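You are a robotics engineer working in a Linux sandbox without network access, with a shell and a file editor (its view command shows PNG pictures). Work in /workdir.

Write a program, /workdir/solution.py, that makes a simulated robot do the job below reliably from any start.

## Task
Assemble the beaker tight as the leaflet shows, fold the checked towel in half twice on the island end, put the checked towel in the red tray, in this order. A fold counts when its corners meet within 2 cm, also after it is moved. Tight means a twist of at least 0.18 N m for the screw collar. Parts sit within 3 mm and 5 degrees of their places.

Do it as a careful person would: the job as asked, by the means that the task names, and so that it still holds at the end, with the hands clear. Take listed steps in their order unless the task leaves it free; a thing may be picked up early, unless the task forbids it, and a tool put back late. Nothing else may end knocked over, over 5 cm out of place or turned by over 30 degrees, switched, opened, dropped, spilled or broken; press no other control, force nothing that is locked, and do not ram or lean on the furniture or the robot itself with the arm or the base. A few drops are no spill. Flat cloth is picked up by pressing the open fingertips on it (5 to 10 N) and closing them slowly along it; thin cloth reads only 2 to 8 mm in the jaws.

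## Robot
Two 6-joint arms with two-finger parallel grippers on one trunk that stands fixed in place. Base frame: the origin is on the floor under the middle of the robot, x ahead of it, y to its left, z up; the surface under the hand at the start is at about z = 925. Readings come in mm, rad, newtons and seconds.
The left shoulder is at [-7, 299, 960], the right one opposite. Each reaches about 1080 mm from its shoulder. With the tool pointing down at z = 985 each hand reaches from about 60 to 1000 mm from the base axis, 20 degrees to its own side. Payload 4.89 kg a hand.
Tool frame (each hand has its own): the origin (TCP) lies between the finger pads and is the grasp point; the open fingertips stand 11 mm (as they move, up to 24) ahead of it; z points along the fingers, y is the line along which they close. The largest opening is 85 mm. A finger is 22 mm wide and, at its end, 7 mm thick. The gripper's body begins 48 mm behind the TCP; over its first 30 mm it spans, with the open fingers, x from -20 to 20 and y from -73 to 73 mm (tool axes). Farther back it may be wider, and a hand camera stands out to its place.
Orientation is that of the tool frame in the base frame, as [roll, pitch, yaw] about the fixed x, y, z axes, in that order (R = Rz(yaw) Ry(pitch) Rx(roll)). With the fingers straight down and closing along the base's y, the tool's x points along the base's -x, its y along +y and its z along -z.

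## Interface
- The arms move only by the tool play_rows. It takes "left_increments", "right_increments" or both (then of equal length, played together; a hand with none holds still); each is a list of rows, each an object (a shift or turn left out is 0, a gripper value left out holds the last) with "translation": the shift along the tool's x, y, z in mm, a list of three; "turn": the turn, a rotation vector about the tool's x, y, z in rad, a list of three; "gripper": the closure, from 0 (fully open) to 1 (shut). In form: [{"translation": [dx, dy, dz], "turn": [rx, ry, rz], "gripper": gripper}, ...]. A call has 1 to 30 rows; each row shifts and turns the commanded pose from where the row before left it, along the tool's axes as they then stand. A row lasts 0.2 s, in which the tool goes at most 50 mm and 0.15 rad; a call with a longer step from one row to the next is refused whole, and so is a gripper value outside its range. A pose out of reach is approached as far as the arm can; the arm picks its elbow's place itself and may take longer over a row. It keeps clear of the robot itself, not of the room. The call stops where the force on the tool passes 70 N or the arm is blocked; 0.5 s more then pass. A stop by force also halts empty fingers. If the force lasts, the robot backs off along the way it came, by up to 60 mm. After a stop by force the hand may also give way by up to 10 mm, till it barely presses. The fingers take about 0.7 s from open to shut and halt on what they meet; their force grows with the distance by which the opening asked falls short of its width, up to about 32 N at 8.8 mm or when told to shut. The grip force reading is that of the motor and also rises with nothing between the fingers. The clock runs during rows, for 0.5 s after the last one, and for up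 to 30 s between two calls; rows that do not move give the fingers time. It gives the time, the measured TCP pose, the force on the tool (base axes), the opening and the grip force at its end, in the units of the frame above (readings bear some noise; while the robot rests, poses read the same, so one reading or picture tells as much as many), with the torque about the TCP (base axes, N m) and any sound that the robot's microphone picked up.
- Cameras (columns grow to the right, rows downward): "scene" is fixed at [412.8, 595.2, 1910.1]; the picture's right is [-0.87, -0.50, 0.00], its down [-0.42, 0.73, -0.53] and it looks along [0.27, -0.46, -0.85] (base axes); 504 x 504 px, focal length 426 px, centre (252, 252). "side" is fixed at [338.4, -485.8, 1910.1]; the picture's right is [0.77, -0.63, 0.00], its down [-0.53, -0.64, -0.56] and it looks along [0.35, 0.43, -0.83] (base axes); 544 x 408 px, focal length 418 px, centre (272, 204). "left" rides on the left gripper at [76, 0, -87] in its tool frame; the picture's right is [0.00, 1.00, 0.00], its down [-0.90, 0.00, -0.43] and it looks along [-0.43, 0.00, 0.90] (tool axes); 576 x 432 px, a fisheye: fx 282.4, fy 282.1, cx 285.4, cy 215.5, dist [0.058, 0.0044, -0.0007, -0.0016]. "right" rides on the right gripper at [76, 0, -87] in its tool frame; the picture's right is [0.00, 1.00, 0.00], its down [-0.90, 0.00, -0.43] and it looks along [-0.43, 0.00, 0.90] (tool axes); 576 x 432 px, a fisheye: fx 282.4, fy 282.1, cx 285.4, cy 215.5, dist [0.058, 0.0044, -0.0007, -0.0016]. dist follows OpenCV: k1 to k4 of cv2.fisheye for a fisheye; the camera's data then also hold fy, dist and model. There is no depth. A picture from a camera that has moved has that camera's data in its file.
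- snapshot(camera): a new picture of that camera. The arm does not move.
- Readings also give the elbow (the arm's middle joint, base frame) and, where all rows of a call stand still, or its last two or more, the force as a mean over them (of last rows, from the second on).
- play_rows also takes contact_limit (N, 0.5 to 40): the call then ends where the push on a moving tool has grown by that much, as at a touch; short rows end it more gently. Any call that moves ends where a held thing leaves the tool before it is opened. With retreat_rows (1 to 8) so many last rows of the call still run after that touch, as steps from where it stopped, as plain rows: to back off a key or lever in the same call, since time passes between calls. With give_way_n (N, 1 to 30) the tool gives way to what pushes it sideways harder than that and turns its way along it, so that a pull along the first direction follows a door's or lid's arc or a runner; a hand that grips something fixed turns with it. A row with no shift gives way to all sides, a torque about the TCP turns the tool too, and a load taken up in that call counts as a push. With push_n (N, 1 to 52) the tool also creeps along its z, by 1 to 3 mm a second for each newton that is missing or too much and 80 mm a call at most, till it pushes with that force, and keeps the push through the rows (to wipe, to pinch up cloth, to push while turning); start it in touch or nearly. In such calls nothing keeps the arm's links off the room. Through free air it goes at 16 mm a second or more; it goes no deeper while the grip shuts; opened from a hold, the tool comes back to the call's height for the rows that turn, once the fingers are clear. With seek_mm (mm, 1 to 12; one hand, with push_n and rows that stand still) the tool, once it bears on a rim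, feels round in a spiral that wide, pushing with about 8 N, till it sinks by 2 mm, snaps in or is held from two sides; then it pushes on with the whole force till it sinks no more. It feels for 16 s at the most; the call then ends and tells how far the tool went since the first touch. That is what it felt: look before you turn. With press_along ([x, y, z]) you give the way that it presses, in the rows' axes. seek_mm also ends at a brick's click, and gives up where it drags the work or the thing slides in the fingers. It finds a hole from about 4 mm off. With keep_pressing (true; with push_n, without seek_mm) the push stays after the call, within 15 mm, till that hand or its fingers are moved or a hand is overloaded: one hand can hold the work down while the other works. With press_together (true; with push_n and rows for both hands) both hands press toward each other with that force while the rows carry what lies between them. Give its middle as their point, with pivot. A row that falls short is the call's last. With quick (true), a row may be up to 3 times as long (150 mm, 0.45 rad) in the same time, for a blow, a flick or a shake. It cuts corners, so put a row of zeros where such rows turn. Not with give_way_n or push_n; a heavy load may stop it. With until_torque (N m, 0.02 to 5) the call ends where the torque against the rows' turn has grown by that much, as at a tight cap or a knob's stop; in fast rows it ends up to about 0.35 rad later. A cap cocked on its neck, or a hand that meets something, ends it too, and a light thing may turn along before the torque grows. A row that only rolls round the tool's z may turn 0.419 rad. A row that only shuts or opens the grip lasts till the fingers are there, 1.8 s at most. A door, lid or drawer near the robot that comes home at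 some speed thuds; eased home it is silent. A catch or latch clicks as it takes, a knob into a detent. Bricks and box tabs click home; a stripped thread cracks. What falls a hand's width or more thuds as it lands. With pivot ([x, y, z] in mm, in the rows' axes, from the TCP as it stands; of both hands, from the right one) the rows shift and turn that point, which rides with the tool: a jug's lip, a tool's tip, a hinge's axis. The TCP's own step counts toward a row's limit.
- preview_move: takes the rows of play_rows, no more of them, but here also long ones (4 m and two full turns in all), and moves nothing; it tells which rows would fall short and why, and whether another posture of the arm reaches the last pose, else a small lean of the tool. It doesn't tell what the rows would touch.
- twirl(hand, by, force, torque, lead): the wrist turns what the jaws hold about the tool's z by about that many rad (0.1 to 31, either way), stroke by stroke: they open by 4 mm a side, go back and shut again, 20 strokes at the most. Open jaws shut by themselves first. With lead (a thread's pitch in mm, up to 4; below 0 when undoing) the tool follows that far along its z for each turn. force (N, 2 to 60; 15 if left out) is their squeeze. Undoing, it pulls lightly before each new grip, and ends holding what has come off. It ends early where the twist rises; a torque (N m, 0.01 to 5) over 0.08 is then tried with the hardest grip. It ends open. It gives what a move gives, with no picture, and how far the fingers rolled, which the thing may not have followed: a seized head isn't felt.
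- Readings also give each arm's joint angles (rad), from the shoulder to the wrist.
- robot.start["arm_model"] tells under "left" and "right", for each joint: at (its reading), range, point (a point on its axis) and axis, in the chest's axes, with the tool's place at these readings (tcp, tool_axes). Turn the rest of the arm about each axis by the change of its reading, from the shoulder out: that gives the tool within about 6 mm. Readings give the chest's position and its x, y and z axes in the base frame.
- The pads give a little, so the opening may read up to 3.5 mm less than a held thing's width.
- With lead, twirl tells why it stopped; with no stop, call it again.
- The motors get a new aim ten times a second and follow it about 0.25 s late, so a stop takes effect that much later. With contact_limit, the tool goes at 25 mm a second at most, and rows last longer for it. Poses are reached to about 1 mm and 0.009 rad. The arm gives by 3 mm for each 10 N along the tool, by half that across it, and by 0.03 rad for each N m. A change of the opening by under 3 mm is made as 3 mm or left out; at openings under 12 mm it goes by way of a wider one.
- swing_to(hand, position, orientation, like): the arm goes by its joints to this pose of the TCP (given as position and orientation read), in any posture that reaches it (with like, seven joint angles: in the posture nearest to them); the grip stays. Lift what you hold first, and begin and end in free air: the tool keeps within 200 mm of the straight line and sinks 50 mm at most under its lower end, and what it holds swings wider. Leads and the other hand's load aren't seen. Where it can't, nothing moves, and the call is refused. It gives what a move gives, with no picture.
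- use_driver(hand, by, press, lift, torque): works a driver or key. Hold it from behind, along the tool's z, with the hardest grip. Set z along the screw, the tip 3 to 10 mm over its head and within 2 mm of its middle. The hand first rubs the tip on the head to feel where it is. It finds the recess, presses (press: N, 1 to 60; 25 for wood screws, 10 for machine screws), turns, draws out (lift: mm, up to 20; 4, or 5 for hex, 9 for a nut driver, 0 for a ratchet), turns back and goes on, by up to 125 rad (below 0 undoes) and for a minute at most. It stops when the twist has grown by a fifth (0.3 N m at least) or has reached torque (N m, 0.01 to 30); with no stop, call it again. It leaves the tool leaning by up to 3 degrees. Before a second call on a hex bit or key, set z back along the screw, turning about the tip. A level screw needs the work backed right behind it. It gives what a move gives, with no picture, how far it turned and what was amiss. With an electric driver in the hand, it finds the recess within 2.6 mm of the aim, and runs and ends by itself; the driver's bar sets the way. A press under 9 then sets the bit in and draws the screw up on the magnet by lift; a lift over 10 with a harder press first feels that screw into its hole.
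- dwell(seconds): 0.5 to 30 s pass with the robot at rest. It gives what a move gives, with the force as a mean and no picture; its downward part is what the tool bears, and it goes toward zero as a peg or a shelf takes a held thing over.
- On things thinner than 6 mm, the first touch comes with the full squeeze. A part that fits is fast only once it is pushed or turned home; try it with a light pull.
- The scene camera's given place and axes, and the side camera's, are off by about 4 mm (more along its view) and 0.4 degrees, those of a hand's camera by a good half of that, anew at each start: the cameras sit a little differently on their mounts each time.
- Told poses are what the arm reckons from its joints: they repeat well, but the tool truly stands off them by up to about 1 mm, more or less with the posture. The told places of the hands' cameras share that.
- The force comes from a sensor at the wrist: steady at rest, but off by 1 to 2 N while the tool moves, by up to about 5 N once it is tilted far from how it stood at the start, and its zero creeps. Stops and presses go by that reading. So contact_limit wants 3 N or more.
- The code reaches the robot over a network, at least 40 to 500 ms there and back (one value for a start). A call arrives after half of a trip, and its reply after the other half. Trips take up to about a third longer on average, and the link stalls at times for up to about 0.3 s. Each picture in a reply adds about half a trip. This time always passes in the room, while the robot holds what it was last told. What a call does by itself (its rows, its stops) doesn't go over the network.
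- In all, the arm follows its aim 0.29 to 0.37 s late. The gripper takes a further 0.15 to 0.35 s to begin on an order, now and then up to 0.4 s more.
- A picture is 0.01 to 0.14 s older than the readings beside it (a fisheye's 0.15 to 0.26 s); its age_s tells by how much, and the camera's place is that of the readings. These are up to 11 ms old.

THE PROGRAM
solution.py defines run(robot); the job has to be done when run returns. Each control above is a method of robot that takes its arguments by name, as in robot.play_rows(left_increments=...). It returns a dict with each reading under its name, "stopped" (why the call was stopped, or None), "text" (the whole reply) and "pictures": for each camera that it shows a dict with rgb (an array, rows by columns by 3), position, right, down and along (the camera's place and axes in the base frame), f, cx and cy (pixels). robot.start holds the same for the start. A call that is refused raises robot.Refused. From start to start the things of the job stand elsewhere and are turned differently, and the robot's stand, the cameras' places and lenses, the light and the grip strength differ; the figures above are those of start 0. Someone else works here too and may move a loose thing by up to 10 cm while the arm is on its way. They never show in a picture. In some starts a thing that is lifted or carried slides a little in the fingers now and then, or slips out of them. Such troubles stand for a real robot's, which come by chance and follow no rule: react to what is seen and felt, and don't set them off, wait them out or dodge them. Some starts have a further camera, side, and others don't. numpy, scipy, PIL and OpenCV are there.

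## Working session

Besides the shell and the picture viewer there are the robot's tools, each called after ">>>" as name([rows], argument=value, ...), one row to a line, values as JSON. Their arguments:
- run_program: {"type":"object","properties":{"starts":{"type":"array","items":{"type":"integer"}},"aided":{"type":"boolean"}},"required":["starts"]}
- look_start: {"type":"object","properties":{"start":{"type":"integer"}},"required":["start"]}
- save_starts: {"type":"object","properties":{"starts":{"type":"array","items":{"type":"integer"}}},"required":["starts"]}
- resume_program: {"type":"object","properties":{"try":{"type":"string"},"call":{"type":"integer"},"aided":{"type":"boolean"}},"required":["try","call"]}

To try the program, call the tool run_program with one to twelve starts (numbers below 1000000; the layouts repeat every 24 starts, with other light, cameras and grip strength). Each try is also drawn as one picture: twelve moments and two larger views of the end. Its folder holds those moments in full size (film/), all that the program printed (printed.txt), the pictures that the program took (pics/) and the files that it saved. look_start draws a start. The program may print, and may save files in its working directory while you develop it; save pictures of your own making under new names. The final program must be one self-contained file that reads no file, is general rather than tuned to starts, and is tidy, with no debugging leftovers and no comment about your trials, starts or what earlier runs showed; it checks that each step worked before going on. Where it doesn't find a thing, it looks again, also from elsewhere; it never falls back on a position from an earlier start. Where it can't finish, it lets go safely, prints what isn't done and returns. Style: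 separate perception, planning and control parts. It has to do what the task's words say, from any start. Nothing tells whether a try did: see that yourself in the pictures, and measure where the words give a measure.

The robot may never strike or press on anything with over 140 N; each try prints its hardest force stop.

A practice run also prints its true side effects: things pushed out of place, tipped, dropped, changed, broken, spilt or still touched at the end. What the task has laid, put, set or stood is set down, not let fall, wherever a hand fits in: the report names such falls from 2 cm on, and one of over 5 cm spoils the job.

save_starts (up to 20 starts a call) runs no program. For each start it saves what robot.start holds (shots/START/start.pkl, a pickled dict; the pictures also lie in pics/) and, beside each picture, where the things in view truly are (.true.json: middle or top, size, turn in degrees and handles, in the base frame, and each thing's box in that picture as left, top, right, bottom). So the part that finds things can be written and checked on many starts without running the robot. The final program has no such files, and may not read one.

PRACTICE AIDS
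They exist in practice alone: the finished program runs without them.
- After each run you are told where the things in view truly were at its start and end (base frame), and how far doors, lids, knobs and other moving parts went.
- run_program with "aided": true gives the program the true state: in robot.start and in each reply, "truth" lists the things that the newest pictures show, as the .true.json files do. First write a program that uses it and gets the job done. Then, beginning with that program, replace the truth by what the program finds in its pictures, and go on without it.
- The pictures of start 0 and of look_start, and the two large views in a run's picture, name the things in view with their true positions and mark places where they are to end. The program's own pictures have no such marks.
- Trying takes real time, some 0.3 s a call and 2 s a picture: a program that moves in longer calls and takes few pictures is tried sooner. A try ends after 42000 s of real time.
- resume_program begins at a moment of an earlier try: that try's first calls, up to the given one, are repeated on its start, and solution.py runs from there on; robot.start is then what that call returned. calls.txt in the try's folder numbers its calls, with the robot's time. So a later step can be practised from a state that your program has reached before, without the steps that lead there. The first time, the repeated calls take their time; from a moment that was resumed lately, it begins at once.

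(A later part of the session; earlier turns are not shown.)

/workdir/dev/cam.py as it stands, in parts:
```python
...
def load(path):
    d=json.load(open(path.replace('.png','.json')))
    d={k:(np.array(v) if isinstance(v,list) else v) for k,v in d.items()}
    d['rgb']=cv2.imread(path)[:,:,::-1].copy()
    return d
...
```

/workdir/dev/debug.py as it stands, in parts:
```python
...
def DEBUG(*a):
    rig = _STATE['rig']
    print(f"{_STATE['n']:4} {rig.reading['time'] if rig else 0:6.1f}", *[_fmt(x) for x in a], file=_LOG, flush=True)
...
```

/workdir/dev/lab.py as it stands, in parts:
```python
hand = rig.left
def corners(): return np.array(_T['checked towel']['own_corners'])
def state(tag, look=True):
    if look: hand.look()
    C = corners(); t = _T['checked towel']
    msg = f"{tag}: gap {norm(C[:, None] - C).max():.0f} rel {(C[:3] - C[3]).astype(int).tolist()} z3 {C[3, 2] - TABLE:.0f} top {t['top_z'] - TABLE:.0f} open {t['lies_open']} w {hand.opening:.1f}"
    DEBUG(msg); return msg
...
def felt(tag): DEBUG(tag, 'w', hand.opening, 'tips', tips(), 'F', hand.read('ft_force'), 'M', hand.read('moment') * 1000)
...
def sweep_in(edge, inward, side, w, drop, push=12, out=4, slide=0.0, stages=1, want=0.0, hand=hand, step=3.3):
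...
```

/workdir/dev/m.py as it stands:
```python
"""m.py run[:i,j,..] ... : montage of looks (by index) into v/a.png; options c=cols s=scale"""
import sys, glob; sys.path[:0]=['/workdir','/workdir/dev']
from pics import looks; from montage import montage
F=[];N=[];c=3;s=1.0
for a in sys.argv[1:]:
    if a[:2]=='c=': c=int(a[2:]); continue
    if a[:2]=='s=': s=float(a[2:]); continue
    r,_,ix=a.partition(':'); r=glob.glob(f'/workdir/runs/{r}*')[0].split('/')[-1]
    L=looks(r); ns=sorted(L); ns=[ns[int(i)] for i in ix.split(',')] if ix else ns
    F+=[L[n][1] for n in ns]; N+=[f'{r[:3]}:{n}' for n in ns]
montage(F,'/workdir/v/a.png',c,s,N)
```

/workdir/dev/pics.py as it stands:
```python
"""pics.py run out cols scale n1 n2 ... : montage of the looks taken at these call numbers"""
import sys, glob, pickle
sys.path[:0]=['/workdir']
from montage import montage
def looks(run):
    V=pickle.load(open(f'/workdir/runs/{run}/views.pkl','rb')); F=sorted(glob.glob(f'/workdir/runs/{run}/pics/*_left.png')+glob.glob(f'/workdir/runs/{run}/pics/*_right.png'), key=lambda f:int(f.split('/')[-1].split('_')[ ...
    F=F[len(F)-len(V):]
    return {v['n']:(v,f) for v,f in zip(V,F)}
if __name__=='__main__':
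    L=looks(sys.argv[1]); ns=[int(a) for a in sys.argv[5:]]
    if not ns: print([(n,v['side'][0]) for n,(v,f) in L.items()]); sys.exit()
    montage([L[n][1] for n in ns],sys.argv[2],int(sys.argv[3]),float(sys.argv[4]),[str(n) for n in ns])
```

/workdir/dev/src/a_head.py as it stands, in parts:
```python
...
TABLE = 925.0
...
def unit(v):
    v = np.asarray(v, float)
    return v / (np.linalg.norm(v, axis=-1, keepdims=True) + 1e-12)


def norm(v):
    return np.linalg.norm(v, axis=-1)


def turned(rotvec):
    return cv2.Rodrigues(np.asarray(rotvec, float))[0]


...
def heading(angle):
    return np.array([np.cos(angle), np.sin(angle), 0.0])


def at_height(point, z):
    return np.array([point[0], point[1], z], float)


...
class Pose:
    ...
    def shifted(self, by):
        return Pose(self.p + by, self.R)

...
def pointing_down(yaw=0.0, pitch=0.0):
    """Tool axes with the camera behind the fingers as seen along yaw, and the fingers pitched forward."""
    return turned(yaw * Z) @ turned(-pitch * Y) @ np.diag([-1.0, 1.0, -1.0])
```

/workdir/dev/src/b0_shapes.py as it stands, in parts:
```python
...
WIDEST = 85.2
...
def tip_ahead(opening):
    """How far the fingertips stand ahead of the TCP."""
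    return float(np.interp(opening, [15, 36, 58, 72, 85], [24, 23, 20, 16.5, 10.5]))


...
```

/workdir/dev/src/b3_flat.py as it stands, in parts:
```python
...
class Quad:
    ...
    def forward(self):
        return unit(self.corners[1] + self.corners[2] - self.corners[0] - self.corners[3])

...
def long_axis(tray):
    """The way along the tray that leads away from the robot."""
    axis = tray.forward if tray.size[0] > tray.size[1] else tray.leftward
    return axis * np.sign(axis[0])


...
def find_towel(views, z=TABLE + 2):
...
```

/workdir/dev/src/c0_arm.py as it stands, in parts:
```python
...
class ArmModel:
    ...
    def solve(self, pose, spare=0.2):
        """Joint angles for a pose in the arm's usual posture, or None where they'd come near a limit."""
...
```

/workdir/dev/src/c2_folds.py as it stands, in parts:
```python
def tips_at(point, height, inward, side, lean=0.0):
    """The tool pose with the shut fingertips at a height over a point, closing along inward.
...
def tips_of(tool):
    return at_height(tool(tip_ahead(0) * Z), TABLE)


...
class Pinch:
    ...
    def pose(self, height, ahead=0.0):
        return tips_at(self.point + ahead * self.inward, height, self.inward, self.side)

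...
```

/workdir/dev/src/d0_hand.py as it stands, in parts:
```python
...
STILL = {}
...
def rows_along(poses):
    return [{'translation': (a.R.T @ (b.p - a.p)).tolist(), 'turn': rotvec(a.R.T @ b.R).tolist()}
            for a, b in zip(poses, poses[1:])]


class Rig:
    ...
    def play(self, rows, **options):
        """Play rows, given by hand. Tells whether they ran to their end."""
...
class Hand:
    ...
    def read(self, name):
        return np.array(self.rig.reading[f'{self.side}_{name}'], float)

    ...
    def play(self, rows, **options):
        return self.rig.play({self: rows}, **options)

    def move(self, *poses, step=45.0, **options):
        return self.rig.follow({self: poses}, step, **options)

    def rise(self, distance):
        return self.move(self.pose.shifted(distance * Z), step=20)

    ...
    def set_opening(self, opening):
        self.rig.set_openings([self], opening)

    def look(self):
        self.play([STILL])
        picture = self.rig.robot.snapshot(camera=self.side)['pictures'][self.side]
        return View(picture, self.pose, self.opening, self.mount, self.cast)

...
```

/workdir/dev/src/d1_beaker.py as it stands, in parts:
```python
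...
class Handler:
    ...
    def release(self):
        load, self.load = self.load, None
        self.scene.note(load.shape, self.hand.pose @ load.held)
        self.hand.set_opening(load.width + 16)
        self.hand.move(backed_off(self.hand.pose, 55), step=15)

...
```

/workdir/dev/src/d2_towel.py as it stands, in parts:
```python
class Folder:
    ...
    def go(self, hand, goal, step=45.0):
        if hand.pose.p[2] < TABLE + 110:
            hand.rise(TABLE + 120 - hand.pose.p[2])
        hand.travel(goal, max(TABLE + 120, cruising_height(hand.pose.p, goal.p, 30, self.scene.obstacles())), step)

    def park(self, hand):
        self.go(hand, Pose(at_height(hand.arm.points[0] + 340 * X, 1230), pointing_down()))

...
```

View /workdir/v/a.png

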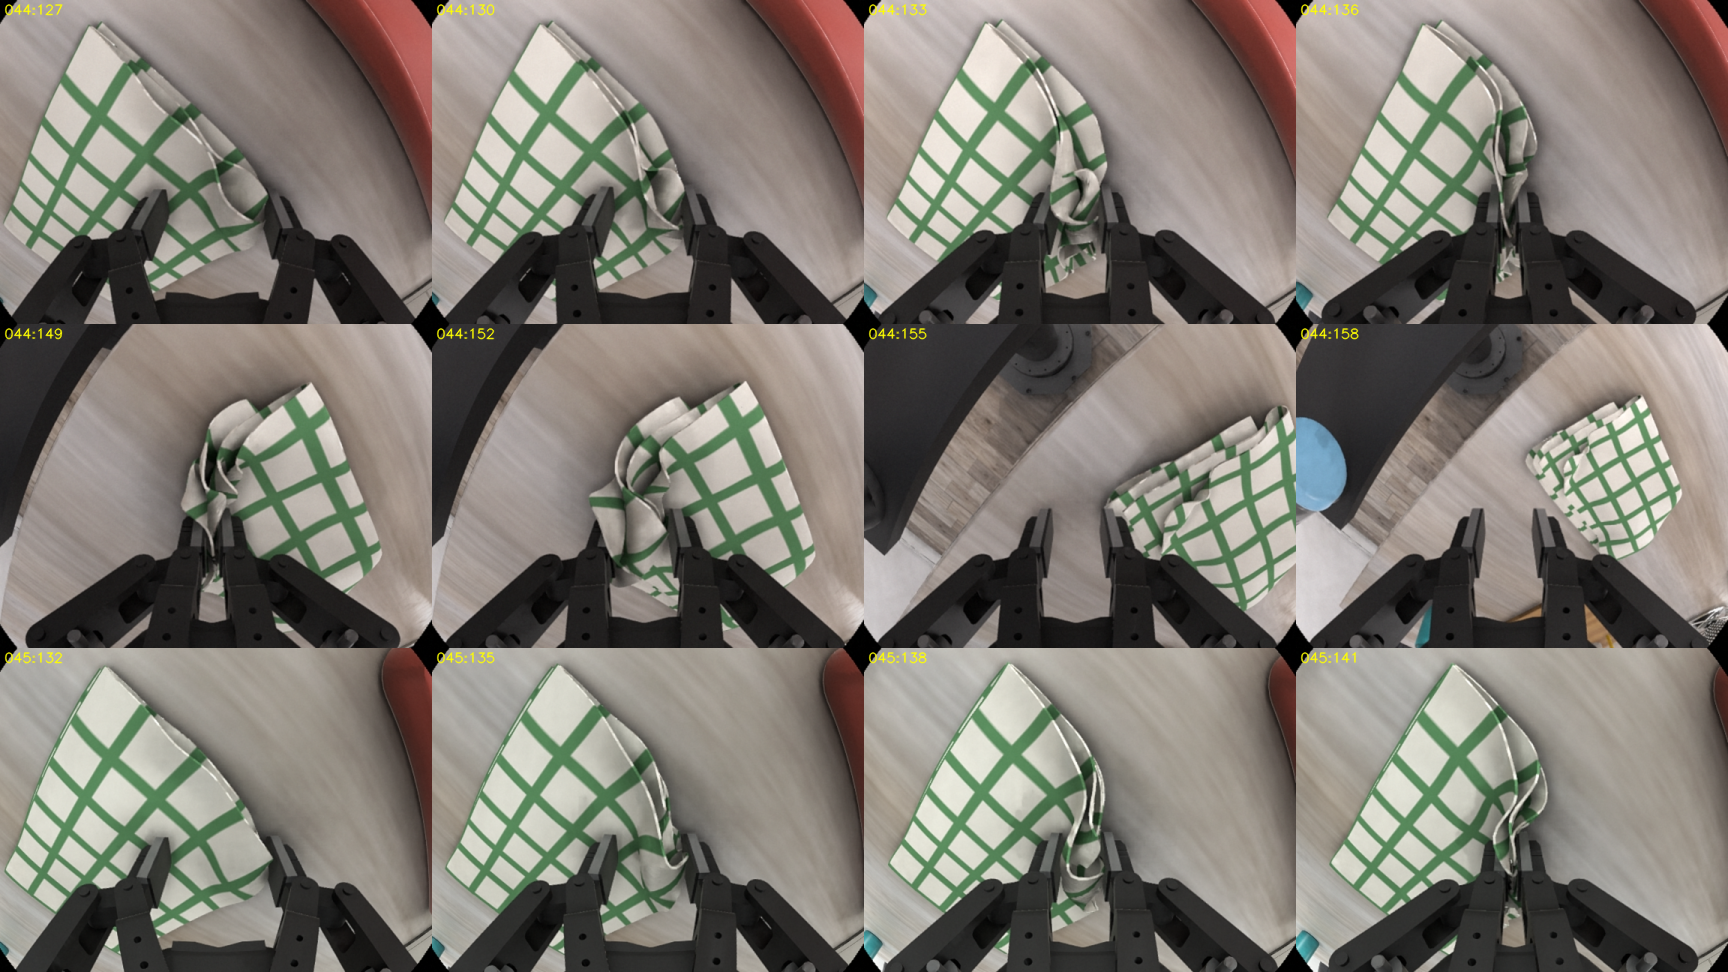

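```bash
cd /workdir
cat >> dev/lab.py <<'E'
def trailer(hitch, heading_, path, L=140, step=12):
    """hitch points and headings along a polyline"""
    out, rear = [], hitch - L * heading_
    for goal in path:
        n = int(norm(goal - hitch) / step) + 1
        for p in np.linspace(hitch, goal, n + 1)[1:]:
            h = unit((p - rear) * [1, 1, 0]); rear = p - L * h; out.append((p, h))
        hitch = goal
    return out
def crease(w=44, drop=2.8, inset=75, **k):
    towel = find_towel([hand.look()]); job.park(rig.right); s0 = state('start', False)
    fw, lf = towel.forward, towel.leftward
    point = sweep_in(at_height(towel.corners[1], TABLE) - inset * fw, lf, k.pop('side', 1), w, drop, **k); state('shut')
    return s0, point, lf
def tow(**k):
    side = k.get('side', 1)
    s0, point, lf = crease(**k)
    tray = scene.tray; a = long_axis(tray); b = np.cross(Z, a); T = at_height(tray.centre, TABLE)
    hand.move(tips_at(point, 14, lf, side), step=6); state('up')
    P = lambda x, y, z: at_height(T + x * a + y * b, TABLE + z)
    me = at_height(point, TABLE + 14)
    legs = [[me + [-60, -20, 0], me + [-130, 20, 0], me + [-165, 100, 0]], [P(-260, -130, 14), P(-255, -20, 20), P(-215, 50, 40)],
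            [P(-150, 50, 55), P(-60, 15, 55)], [P(30, 0, 55), P(70, 0, 45)], [P(95, 0, 18)]]
    h = -lf
    for leg in legs:
        way = trailer(me, h, leg); me, h = way[-1]
        hand.move(*[tips_at(p, p[2] - TABLE, -d, side) for p, d in way], step=13); DEBUG('at', me, h, hand.joints); state('leg')
    hand.set_opening(40); state('open')
    hand.move(hand.pose.shifted(20 * h), step=8); hand.rise(120); print(s0[:50], '|', state('end'))
E
python - <<'E'
import pickle,numpy as np
s=pickle.load(open('/workdir/shots/0/start.pkl','rb')); m=s['arm_model']['left']
print(m['range'], m['at'], np.round(m['point']), m['tcp'])
E
cat > dev/queue.txt <<'E'
026_start0 110 tow()
E
```

```text
[[-2.96706, 2.96706], [-1.65806, 1.95477], [0.0, 0.0], [0.03491, 2.86234], [-1.15192, 4.76475], [-2.96706, 2.96706], [-3.05433, 3.05433]] [0.50667, -0.06789, 0.0, 1.27828, 1.21021, 1.57097, 0.50824] [[ 60. 420.   0.]
 [ -7. 299.   0.]
 [ -7. 299.   0.]
 [ 31. 428. 424.]
 [352. 250. 562.]
 [290. 139. 562.]
 [378.  90. 462.]] [377.9, 90.4, 320.2]
```

```bash
cd /workdir && python - <<'E'
s=open('dev/lab.py').read()
a=s.index("    legs = [[me + [-60"); b=s.index("    h = -lf\n")
s=s[:a]+'''    legs = [[me + [60, -50, 0], me + [140, -20, 0], me + [150, 70, 0]], [me + [90, 150, 0], me + [0, 180, 0]], [P(-250, -120, 14), P(-260, 20, 14), P(-235, 90, 14)],
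            [P(-180, 85, 45), P(-120, 45, 55)], [P(-30, 10, 55)], [P(50, 0, 55)], [P(95, 0, 40), P(100, 0, 18)]]
'''+s[b:]
open('dev/lab.py','w').write(s)
E
cat > dev/queue.txt <<'E'
026_start0 110 tow(side=-1)
E
```

```text
(no output)
```

>>> resume_program(try="026_start0", call=110, aided=true)

```text
start 0: the program ran to its end; ended at 296 s after 50 calls; force stops 0; side effects: none; picture: runs/048_start0/film.png
truly, at the start (base frame, mm): beaker cup middle [552.0, -256.0, 990.0], turned 13.0 degrees; handle ring middle [827.0, -219.0, 958.0], turned -179.0 degrees; spout middle [670.0, -317.0, 957.0], turned 119.0 degrees; screw collar middle [589.0, -374.0, 948.0], turned -77.0 degrees; spout cover middle [766.0, -387.0, 959.0], turned -73.0 degrees; checked towel middle [700.0, 63.0, 926.0], its own corners [[551.0, 267.0, 926.0], [550.0, -144.0, 926.0], [850.0, -144.0, 926.0], [848.0, 267.0, 926.0]], 100% lying open; island end top [640.0, -62.0, 925.0], turned -90.0 degrees; tray top [630.0, 393.0, 929.0], turned -87.0 degrees
truly, at the end (base frame, mm): beaker cup middle [436.0, -402.0, 978.0], turned 13.0 degrees; handle ring middle [827.0, -219.0, 958.0], turned -179.0 degrees; spout middle [670.0, -317.0, 957.0], turned 119.0 degrees; screw collar middle [589.0, -374.0, 948.0], turned -77.0 degrees; spout cover middle [766.0, -387.0, 959.0], turned -73.0 degrees; checked towel middle [654.0, 380.0, 936.0], its own corners [[543.0, 430.0, 932.0], [548.0, 421.0, 934.0], [554.0, 418.0, 935.0], [540.0, 436.0, 930.0]], 22% lying open; island end top [640.0, -62.0, 925.0], turned -90.0 degrees; tray top [638.0, 393.0, 929.0], turned -87.0 degrees; red tray middle [638.0, 393.0, 942.0], turned -87.0 degrees; beaker leaflet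 middle [996.0, 318.0, 1058.0], turned -90.0 degrees; orange t-shirt middle [661.0, -539.0, 955.0], its own corners (two of the hem, then the upper outer ends) [[629.0, -550.0, 934.0], [655.0, -557.0, 926.0], [719.0, -625.0, 926.0], [634.0, -439.0, 927.0]], the middle of its top edge [705.0, -522.0, 927.0], 21% lying open
start: gap 13 rel [[-2, -1, 2], [-5, 1, 3], [-8, - | end: gap 23 rel [[3, -6, 2], [8, -15, 4], [14, -18, 5]] z3 5 top 37 open 0.22 w 40.5
```

```bash
cd /workdir && cut -c13-150 runs/048_start0/log.txt | grep -v size; rm v/a.png; python dev/m.py 048 c=5 s=0.6
```

```text
026_start0 110 tow(side=-1)
start: gap 13 rel [[-2, -1, 2], [-5, 1, 3], [-8, -3, 10]] z3 1 top 20 open 0.27 w 29.7
pressed w 44.40 tips (2.60, -0.20) F [-2.1 -0.2 12.2] M [  0. -10.  30.]
share -0.48
closing w 5.10 tips (2.80, 2.40) F [-1.  -2.9 10.5] M [ -10. -110.    0.]
share 6.58
shut: gap 13 rel [[-2, 0, 2], [-5, 2, 3], [-8, -3, 10]] z3 1 top 35 open 0.22 w 5.1
up: gap 13 rel [[-3, -1, 2], [-5, 1, 3], [-8, -5, 9]] z3 1 top 43 open 0.23 w 2.7
at [680.7 104.  939. ] [ 1. -0.  0.] [ 0.3  0.5  1.4  1.9  1.6 -1.3]
leg: gap 16 rel [[1, -3, 2], [1, -6, 3], [13, -5, 7]] z3 1 top 48 open 0.24 w 2.7
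at [530.7 214.  939. ] [0.3 1.  0. ] [ 0.1  0.1  1.9  2.1  1.6 -0.1]
leg: gap 15 rel [[3, 0, 2], [7, -1, 3], [9, 9, 7]] z3 1 top 46 open 0.24 w 2.4
at [386.6 463.3 939. ] [-0.1  1.   0. ] [-0.6 -0.4  2.3  2.   1.6 -0.5]
leg: gap 15 rel [[2, 0, 2], [6, 3, 3], [4, 13, 7]] z3 1 top 46 open 0.24 w 2.4
at [503.5 423.6 980. ] [0.7 0.7 0. ] [-0.3 -0.1  2.   1.9  1.6 -1.1]
leg: gap 15 rel [[2, -2, 2], [6, 1, 3], [11, 9, 5]] z3 1 top 80 open 0.18 w 2.4
at [595.  392.7 980. ] [1.  0.3 0. ] [-0.2  0.1  1.8  1.9  1.6 -1.5]
leg: gap 21 rel [[3, -4, 2], [11, -12, 3], [18, -10, 6]] z3 1 top 78 open 0.19 w 2.4
at [675.4 386.3 980. ] [1.  0.1 0. ] [-0.2  0.3  1.6  1.9  1.6 -1.6]
leg: gap 22 rel [[2, -5, 2], [8, -15, 4], [11, -18, 5]] z3 5 top 82 open 0.19 w 2.4
at [725.3 388.6 943. ] [ 1.   0.1 -0. ] [-0.2  0.4  1.5  1.9  1.6 -1.6]
leg: gap 22 rel [[2, -6, 2], [8, -15, 4], [11, -18, 5]] z3 5 top 45 open 0.2 w 2.4
open: gap 22 rel [[2, -6, 2], [8, -15, 4], [11, -18, 5]] z3 5 top 40 open 0.22 w 40.5
end: gap 23 rel [[3, -6, 2], [8, -15, 4], [14, -18, 5]] z3 5 top 37 open 0.22 w 40.5
end; real s 233.34
```

View /workdir/v/a.png

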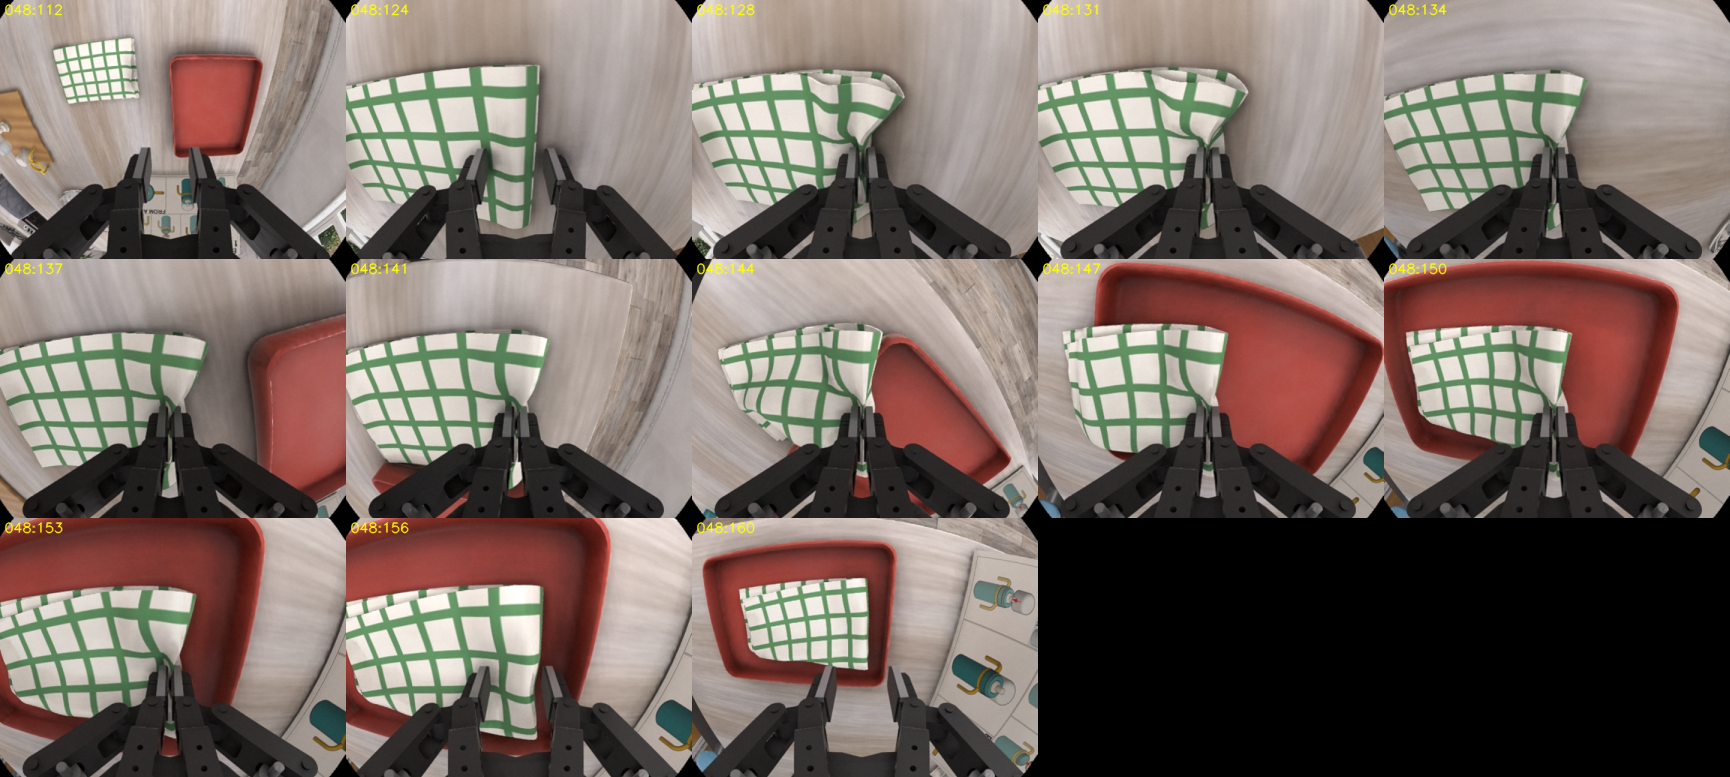

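```bash
cd /workdir
cat >> dev/lab.py <<'E'
def reach_of(z): return np.interp(z, [14, 55, 80, 100, 120, 150], [132, 121, 111, 100, 87, 62])
def held(side=-1):
    return tips_of(hand.pose), -unit(np.cross(side * hand.pose.R[:, 0], Z) * [1, 1, 0])
def haul(pivot, angle, z, keys, side=-1, step=10):
    """keys: (pivot, angle, height); the hitch stands ahead of the pivot"""
    poses = []
    for p2, a2, z2 in keys:
        n = int(max(norm(p2 - pivot) / step, abs(a2 - angle) * 120 / step, abs(z2 - z) / step)) + 1
        for s in np.arange(1, n + 1) / n:
            p, a, h = pivot + s * (p2 - pivot), angle + s * (a2 - angle), z + s * (z2 - z)
            poses.append(tips_at(p + reach_of(h) * heading(a), h, -heading(a), side))
        pivot, angle, z = p2, a2, z2
    hand.move(*poses, step=2 * step); state(f'haul {np.degrees(angle):.0f} {z}')
    return pivot, angle, z
def side_entry(high=90, spin=14, inner=100, back=55):
    me, h = held(); a0 = np.arctan2(h[1], h[0])
    tray = scene.tray; a = long_axis(tray); b = np.cross(Z, a); T = at_height(tray.centre, TABLE); at = np.arctan2(a[1], a[0])
    S = (me - reach_of(14) * h, a0, 14)
    gate = T - back * a - 260 * b
    S = haul(*S, [(S[0] + 40 * h, a0, spin), (gate + [0, -40, 0], at, spin), (gate, at + np.pi / 2, spin)])
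    S = haul(*S, [(gate, at + np.pi / 2, high)])
    S = haul(*S, [(T - back * a - 120 * b, at + np.pi / 2, high)])
    S = haul(*S, [(T - back * a, at + np.pi / 2, inner)])
    S = haul(*S, [(T - back * a, at, inner)])
    S = haul(*S, [(T - 48 * a, at, 18)])
    hand.set_opening(36); hand.rise(120); print(state('end'))
E
cat > dev/queue.txt <<'E'
026_start0 131 side_entry()
E
cp runs/026_start0/check.pkl runs/048_start0/ 2>/dev/null; sed -n 1,3p runs/048_start0/calls.txt | cut -c1-150; sed -n 128,133p runs/048_start0/calls.txt | cut -c1-150
```

```text
1 1.5 s play_rows
2 5.4 s play_rows
3 6.3 s play_rows
128 248.4 s snapshot
129 250.6 s play_rows
130 251.5 s play_rows
131 251.7 s snapshot
132 257.3 s play_rows
133 258.2 s play_rows
```

>>> resume_program(try="048_start0", call=129, aided=true)

```text
start 0: the program ran to its end; ended at 291 s after 23 calls; force stops 0; side effects: none; picture: runs/049_start0/film.png
truly, at the start (base frame, mm): beaker cup middle [552.0, -256.0, 990.0], turned 13.0 degrees; handle ring middle [827.0, -219.0, 958.0], turned -179.0 degrees; spout middle [670.0, -317.0, 957.0], turned 119.0 degrees; screw collar middle [589.0, -374.0, 948.0], turned -77.0 degrees; spout cover middle [766.0, -387.0, 959.0], turned -73.0 degrees; checked towel middle [700.0, 63.0, 926.0], its own corners [[551.0, 267.0, 926.0], [550.0, -144.0, 926.0], [850.0, -144.0, 926.0], [848.0, 267.0, 926.0]], 100% lying open; island end top [640.0, -62.0, 925.0], turned -90.0 degrees; tray top [630.0, 393.0, 929.0], turned -87.0 degrees
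truly, at the end (base frame, mm): beaker cup middle [436.0, -402.0, 978.0], turned 13.0 degrees; handle ring middle [827.0, -219.0, 958.0], turned -179.0 degrees; spout middle [670.0, -317.0, 957.0], turned 119.0 degrees; screw collar middle [589.0, -374.0, 948.0], turned -77.0 degrees; spout cover middle [766.0, -387.0, 959.0], turned -73.0 degrees; checked towel middle [670.0, 378.0, 934.0], its own corners [[558.0, 435.0, 934.0], [569.0, 431.0, 934.0], [576.0, 433.0, 937.0], [556.0, 437.0, 930.0]], 26% lying open; island end top [640.0, -62.0, 925.0], turned -90.0 degrees; tray top [630.0, 393.0, 929.0], turned -87.0 degrees; red tray middle [630.0, 393.0, 942.0], turned -87.0 degrees; beaker leaflet middle [996.0, 318.0, 1058.0], turned -90.0 degrees; orange t-shirt middle [661.0, -539.0, 955.0], its own corners (two of the hem, then the upper outer ends) [[629.0, -550.0, 934.0], [655.0, -557.0, 926.0], [719.0, -625.0, 926.0], [634.0, -439.0, 927.0]], the middle of its top edge [705.0, -522.0, 927.0], 21% lying open
end: gap 22 rel [[2, -2, 4], [13, -6, 4], [20, -4, 7]] z3 5 top 34 open 0.26 w 36.3
```

```bash
cd /workdir && cut -c13-150 runs/049_start0/log.txt | grep -v size; rm v/a.png; python dev/m.py 049 c=4 s=0.6
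```

```text
026_start0 131 side_entry()
haul 93 14: gap 16 rel [[3, 1, 2], [7, 3, 3], [7, 12, 8]] z3 1 top 48 open 0.24 w 2.4
haul 93 90: gap 16 rel [[3, 0, 2], [6, 3, 3], [7, 12, 8]] z3 1 top 121 open 0.19 w 2.4
haul 93 90: gap 18 rel [[3, 0, 2], [8, 8, 3], [6, 16, 5]] z3 1 top 122 open 0.21 w 2.4
haul 93 100: gap 21 rel [[2, 2, 4], [8, 12, 4], [6, 19, 6]] z3 5 top 130 open 0.19 w 2.4
haul 3 100: gap 21 rel [[2, -1, 4], [13, -6, 4], [20, -4, 6]] z3 5 top 127 open 0.16 w 2.4
haul 3 18: gap 22 rel [[2, -1, 4], [13, -6, 4], [21, -4, 6]] z3 5 top 55 open 0.22 w 2.4
end: gap 22 rel [[2, -2, 4], [13, -6, 4], [20, -4, 7]] z3 5 top 34 open 0.26 w 36.3
end; real s 178.66
```

View /workdir/v/a.png

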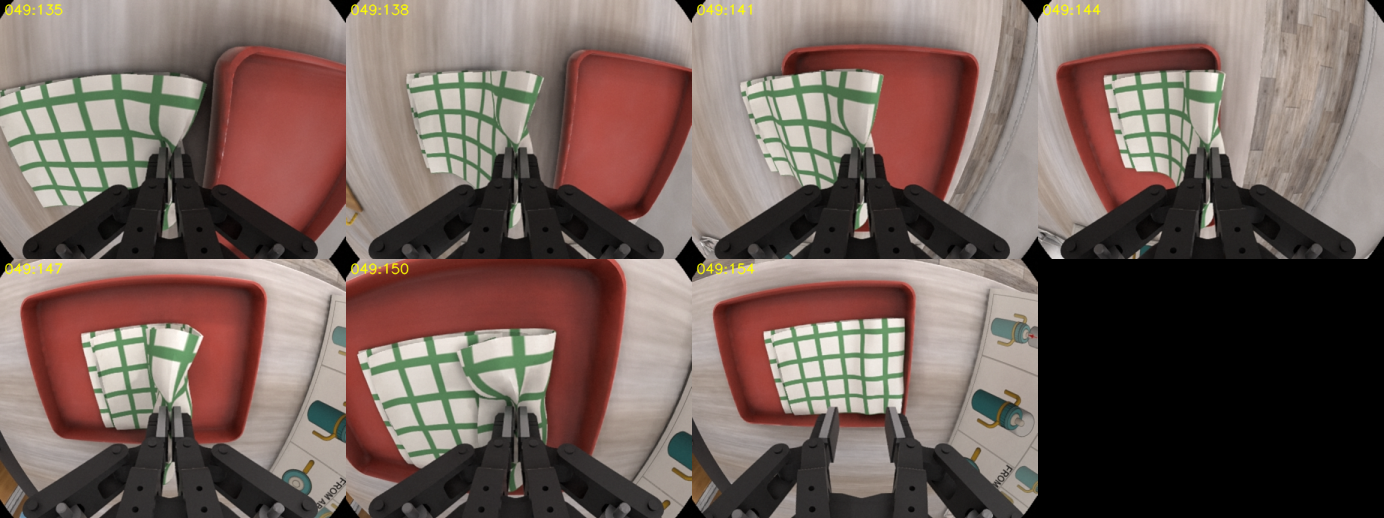

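```bash
cd /workdir
cat >> dev/lab.py <<'E'
def smooth(ahead, aside, by, lateral=0.0, push=3, w=60, floor=4):
    """press on the top layer at a place measured from the bottom corner, and slide"""
    tray = scene.tray; a = long_axis(tray); b = np.cross(Z, a)
    hand.look(); spot = at_height(corners()[3], TABLE) + ahead * a - aside * b
    hand.set_opening(w)
    pose = lambda z: tips_at(spot, z - tip_ahead(0) + tip_ahead(w), b, -1)
    job.go(hand, pose(60)); hand.move(pose(floor + 12), step=8)
    hand.play([STILL] * 10, push_n=push); felt('on'); state('pressed')
    n = int(np.hypot(by, lateral) / 3) + 1
    hand.play([{'translation': list(hand.pose.R.T @ (-by * a + lateral * b) / n)}] * n + [STILL] * 2, push_n=push); felt('slid'); state('slid')
    hand.rise(60); print(state('smoothed'))
E
cat > dev/queue.txt <<'E'
026_start0 154 smooth(45,55,16); smooth(45,55,0,6,push=6); smooth(45,55,-10,push=8)
E
```

```text
(no output)
```

>>> resume_program(try="049_start0", call=152, aided=true)

```text
start 0: the program ran to its end; ended at 358 s after 46 calls; force stops 0; side effects: none; picture: runs/050_start0/film.png
truly, at the start (base frame, mm): beaker cup middle [552.0, -256.0, 990.0], turned 13.0 degrees; handle ring middle [827.0, -219.0, 958.0], turned -179.0 degrees; spout middle [670.0, -317.0, 957.0], turned 119.0 degrees; screw collar middle [589.0, -374.0, 948.0], turned -77.0 degrees; spout cover middle [766.0, -387.0, 959.0], turned -73.0 degrees; checked towel middle [700.0, 63.0, 926.0], its own corners [[551.0, 267.0, 926.0], [550.0, -144.0, 926.0], [850.0, -144.0, 926.0], [848.0, 267.0, 926.0]], 100% lying open; island end top [640.0, -62.0, 925.0], turned -90.0 degrees; tray top [630.0, 393.0, 929.0], turned -87.0 degrees
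truly, at the end (base frame, mm): beaker cup middle [436.0, -402.0, 978.0], turned 13.0 degrees; handle ring middle [827.0, -219.0, 958.0], turned -179.0 degrees; spout middle [670.0, -317.0, 957.0], turned 119.0 degrees; screw collar middle [589.0, -374.0, 948.0], turned -77.0 degrees; spout cover middle [766.0, -387.0, 959.0], turned -73.0 degrees; checked towel middle [663.0, 383.0, 934.0], its own corners [[552.0, 442.0, 933.0], [564.0, 438.0, 934.0], [571.0, 439.0, 935.0], [550.0, 444.0, 930.0]], 26% lying open; island end top [640.0, -62.0, 925.0], turned -90.0 degrees; tray top [630.0, 393.0, 929.0], turned -87.0 degrees; red tray middle [630.0, 393.0, 942.0], turned -87.0 degrees; beaker leaflet middle [996.0, 318.0, 1058.0], turned -90.0 degrees; orange t-shirt middle [661.0, -539.0, 955.0], its own corners (two of the hem, then the upper outer ends) [[629.0, -550.0, 934.0], [655.0, -557.0, 926.0], [719.0, -625.0, 926.0], [634.0, -439.0, 927.0]], the middle of its top edge [705.0, -522.0, 927.0], 21% lying open
smoothed: gap 22 rel [[2, -2, 4], [14, -6, 4], [21, -4, 5]] z3 5 top 35 open 0.27 w 60.3
smoothed: gap 21 rel [[2, -2, 4], [13, -6, 4], [20, -4, 5]] z3 5 top 35 open 0.26 w 60.0
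smoothed: gap 22 rel [[2, -2, 3], [14, -6, 4], [21, -5, 5]] z3 5 top 35 open 0.26 w 60.0
```

```bash
cd /workdir && cut -c13-150 runs/050_start0/log.txt | grep -v size; rm v/a.png; python dev/m.py 050:0,1,3,7 c=2 s=1.2
```

```text
026_start0 154 smooth(45,55,16); smooth(45,55,0,6,push=6); smooth(45,55,-10,push=8)
on w 60.90 tips (8.20, 8.10) F [-0.8 -0.3  3.6] M [110. -70.   0.]
pressed: gap 23 rel [[3, -1, 4], [14, -6, 4], [22, -4, 7]] z3 5 top 34 open 0.26 w 60.9
slid w 60.90 tips (8.20, 8.20) F [ 0.8 -0.4  3.2] M [100. -20. -10.]
slid: gap 22 rel [[2, -2, 4], [13, -6, 4], [21, -4, 6]] z3 5 top 35 open 0.26 w 60.9
smoothed: gap 22 rel [[2, -2, 4], [14, -6, 4], [21, -4, 5]] z3 5 top 35 open 0.27 w 60.3
on w 60.90 tips (7.80, 7.50) F [-1.1 -0.1  6.8] M [ 70.  10. -10.]
pressed: gap 22 rel [[2, -2, 4], [14, -6, 4], [21, -4, 7]] z3 5 top 35 open 0.27 w 60.9
slid w 60.30 tips (7.70, 7.50) F [-0.4 -0.4  6.3] M [ 70.  30. -10.]
slid: gap 22 rel [[2, -1, 4], [14, -5, 4], [21, -4, 7]] z3 5 top 35 open 0.26 w 60.3
smoothed: gap 21 rel [[2, -2, 4], [13, -6, 4], [20, -4, 5]] z3 5 top 35 open 0.26 w 60.0
on w 60.90 tips (7.80, 7.70) F [-1.8 -0.4  7.2] M [130.   0.  20.]
pressed: gap 22 rel [[2, -2, 4], [13, -6, 4], [21, -4, 5]] z3 5 top 35 open 0.26 w 60.9
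slid w 60.90 tips (7.70, 7.60) F [-2.6 -1.   8. ] M [160.   0.  30.]
slid: gap 22 rel [[2, -2, 4], [13, -6, 4], [21, -5, 5]] z3 5 top 35 open 0.26 w 60.9
smoothed: gap 22 rel [[2, -2, 3], [14, -6, 4], [21, -5, 5]] z3 5 top 35 open 0.26 w 60.0
end; real s 219.52
```

View /workdir/v/a.png

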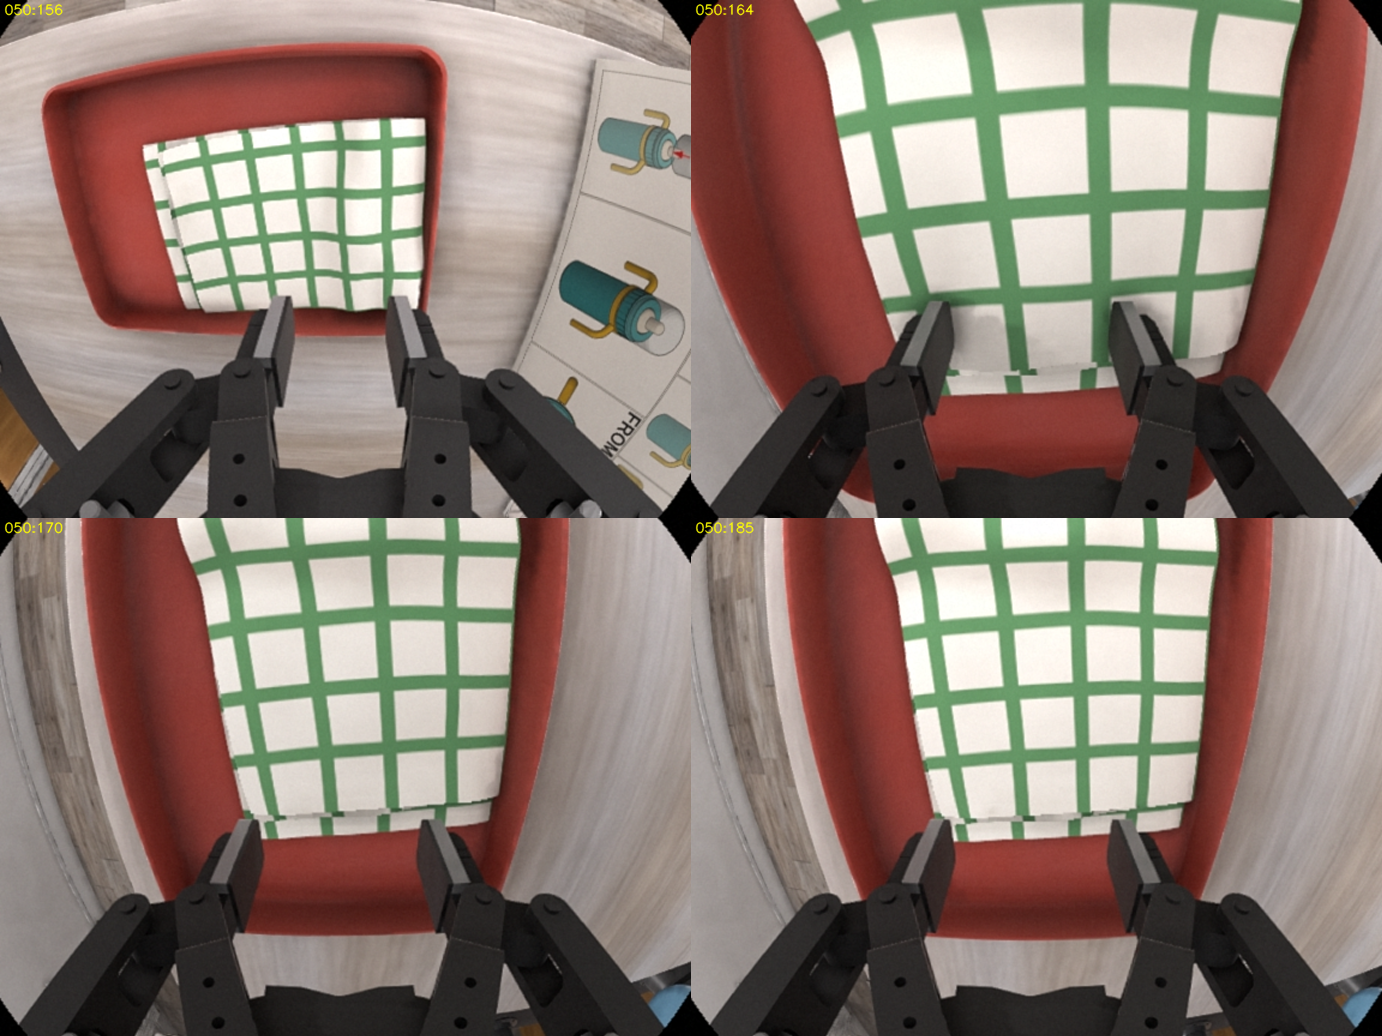

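```bash
cd /workdir
cat >> dev/lab.py <<'E'
def edge_x(): return _EDGE
def previews(xe=275):
    for tilt in (35, 45, 60):
        for yaw in (0, -30):
            out = []
            for y in (-50, 50, 150, 250):
                R = pointing_down(np.radians(yaw), np.radians(tilt)) @ turned(np.pi / 2 * Z)
                ok = ''
                for flip in (0, np.pi):
                    g = Pose(np.array([xe - 60, y, TABLE - 5.0]), R @ turned(flip * Z))
                    r = rig.robot.preview_move(left_increments=rows_along([hand.pose, Pose(at_height(g.p + 100 * X, 1100), g.R), g]))
                    DEBUG(tilt, yaw, y, flip, hand.arm.solve(g, 0.05)); print(r['text'][:300].replace('\n', ' '), file=_LOG)
def slide(centre, goal, turn, push=7, yaw=0.0, w=WIDEST, floor=0):
    hand.set_opening(w)
    pose = lambda p, a, z: Pose(at_height(p, TABLE + z + tip_ahead(w)), pointing_down(a))
    job.go(hand, pose(centre, yaw, 60)); hand.move(pose(centre, yaw, 12 + floor), step=10)
    hand.play([STILL] * 9, push_n=push); felt('on')
    n = int(max(norm(goal - centre) / 9, abs(turn) / 0.08)) + 1
    rows = rows_along([pose(centre + s * (goal - centre), yaw + s * turn, 0) for s in np.linspace(0, 1, n + 1)])
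    hand.play(rows + [STILL] * 2, push_n=push); felt('slid'); state('slid')
    hand.rise(120)
def to_edge(xe=275, over=35, y=80):
    towel = find_towel([hand.look()]); job.park(rig.right); state('start', False)
    a = np.arctan2(towel.forward[1], towel.forward[0]); c = at_height(towel.centre, TABLE)
    mid = np.array([xe + 170, y, TABLE])
    slide(c, mid, np.pi / 2 - a, yaw=a - np.pi / 2 * 0)
    DEBUG(corners()[3], 'meant', mid + [-105, 75, 0])
    slide(mid, np.array([xe + 105 - over, y, TABLE]), 0, yaw=np.pi / 2)
    print(state('at edge'), corners()[3])
E
cat > dev/queue.txt <<'E'
026_start0 110 to_edge(); previews()
E
```

```text
(no output)
```

>>> resume_program(try="026_start0", call=110, aided=true)

```text
start 0: the program ran to its end; ended at 259 s after 69 calls; force stops 0; side effects: none; picture: runs/051_start0/film.png
truly, at the start (base frame, mm): beaker cup middle [552.0, -256.0, 990.0], turned 13.0 degrees; handle ring middle [827.0, -219.0, 958.0], turned -179.0 degrees; spout middle [670.0, -317.0, 957.0], turned 119.0 degrees; screw collar middle [589.0, -374.0, 948.0], turned -77.0 degrees; spout cover middle [766.0, -387.0, 959.0], turned -73.0 degrees; checked towel middle [700.0, 63.0, 926.0], its own corners [[551.0, 267.0, 926.0], [550.0, -144.0, 926.0], [850.0, -144.0, 926.0], [848.0, 267.0, 926.0]], 100% lying open; island end top [640.0, -62.0, 925.0], turned -90.0 degrees; tray top [630.0, 393.0, 929.0], turned -87.0 degrees
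truly, at the end (base frame, mm): beaker cup middle [436.0, -402.0, 978.0], turned 13.0 degrees; handle ring middle [827.0, -219.0, 958.0], turned -179.0 degrees; spout middle [670.0, -317.0, 957.0], turned 119.0 degrees; screw collar middle [589.0, -374.0, 948.0], turned -77.0 degrees; spout cover middle [766.0, -387.0, 959.0], turned -73.0 degrees; checked towel middle [344.0, 85.0, 928.0], its own corners [[246.0, 154.0, 920.0], [245.0, 151.0, 921.0], [247.0, 149.0, 931.0], [248.0, 157.0, 916.0]], 27% lying open; island end top [640.0, -62.0, 925.0], turned -90.0 degrees; tray top [630.0, 393.0, 929.0], turned -87.0 degrees; orange t-shirt middle [661.0, -539.0, 955.0], its own corners (two of the hem, then the upper outer ends) [[629.0, -550.0, 934.0], [655.0, -557.0, 926.0], [719.0, -625.0, 926.0], [634.0, -439.0, 927.0]], the middle of its top edge [705.0, -522.0, 927.0], 21% lying open; red tray middle [630.0, 393.0, 942.0], turned -87.0 degrees
at edge: gap 17 rel [[-2, -3, 4], [-3, -6, 5], [-1, -8, 15]] z3 -9 top 15 open 0.27 w 85.2 [248. 157. 916.]
```

```bash
cd /workdir && head -12 runs/051_start0/log.txt | cut -c13-150; tail -n +13 runs/051_start0/log.txt | cut -c1-330 | sort | uniq -c | sort -rn | head -8; rm v/a.png; python dev/m.py 051 c=2 s=1
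```

```text
026_start0 110 to_edge(); previews()
start: gap 13 rel [[-2, -1, 2], [-5, 1, 3], [-8, -3, 10]] z3 1 top 20 open 0.27 w 29.7
on w 85.50 tips (3.60, 3.60) F [-1.9  0.8  5.7] M [ 20. -80.  10.]
slid w 86.10 tips (3.20, 2.60) F [ 1.8 -0.3  6.8] M [ -10. -180.  -60.]
slid: gap 13 rel [[0, -3, 2], [-2, -6, 2], [2, -9, 9]] z3 1 top 20 open 0.27 w 86.1
[344. 157. 926.] meant [340. 155. 925.]
on w 85.50 tips (3.50, 3.50) F [-1.3  0.4  7.1] M [ 50. -60.  40.]
slid w 86.10 tips (3.40, 2.80) F [ 1.9 -0.1  6.7] M [  30. -210.  -10.]
slid: gap 17 rel [[-1, -3, 3], [-3, -6, 4], [0, -9, 14]] z3 -6 top 19 open 0.27 w 86.1
at edge: gap 17 rel [[-2, -3, 4], [-3, -6, 5], [-1, -8, 15]] z3 -9 top 15 open 0.27 w 85.2
35 0 -50 0 [ 1.2  0.2  2.2  2.6  2.1 -0.4]
uld fall short: row 1, 2 (row 1: joint 6 at its end (1 is at the shoulder); short by 100.0 mm and 2.199 rad; another posture of the arm re
     15 every row is in reach
      1 left hand would fall short: row 2 (row 2: the arm would meet the robot's body; short by 93.0 mm and 0.0 rad; another posture of the arm reaches the last pose)
      1 left hand would fall short: row 2 (row 2: the arm would meet the robot's body; short by 58.0 mm and 0.0 rad; another posture of the arm reaches the last pose)
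      1 left hand would fall short: row 2 (row 2: the arm would meet the robot's body; short by 39.0 mm and 0.0 rad; no clear posture reaches the last pose from here; it does with the tool turned by [-0.14, -0.227, 0.0] rad about the base axes)
      1 left hand would fall short: row 2 (row 2: the arm would meet the robot's body; short by 171.0 mm and 0.0 rad; no clear posture reaches the last pose from here; it does with the tool turned by [0.14, 0.227, 0.0] rad about the base axes)
      1 left hand would fall short: row 2 (row 2: the arm would meet the robot's body; short by 171.0 mm and 0.0 rad; another posture of the arm reaches the last pose)
      1 left hand would fall short: row 2 (row 2: the arm would meet the robot's body; short by 120.0 mm and 0.0 rad; no clear posture reaches the last pose from here; it does with the tool turned by [0.192, -0.105, 0.157] rad about the base axes)
      1 left hand would fall short: row 2 (row 2: the arm would meet the robot's body; short by 102.0 mm and 0.0 rad; another posture of the arm reaches the last pose)
```

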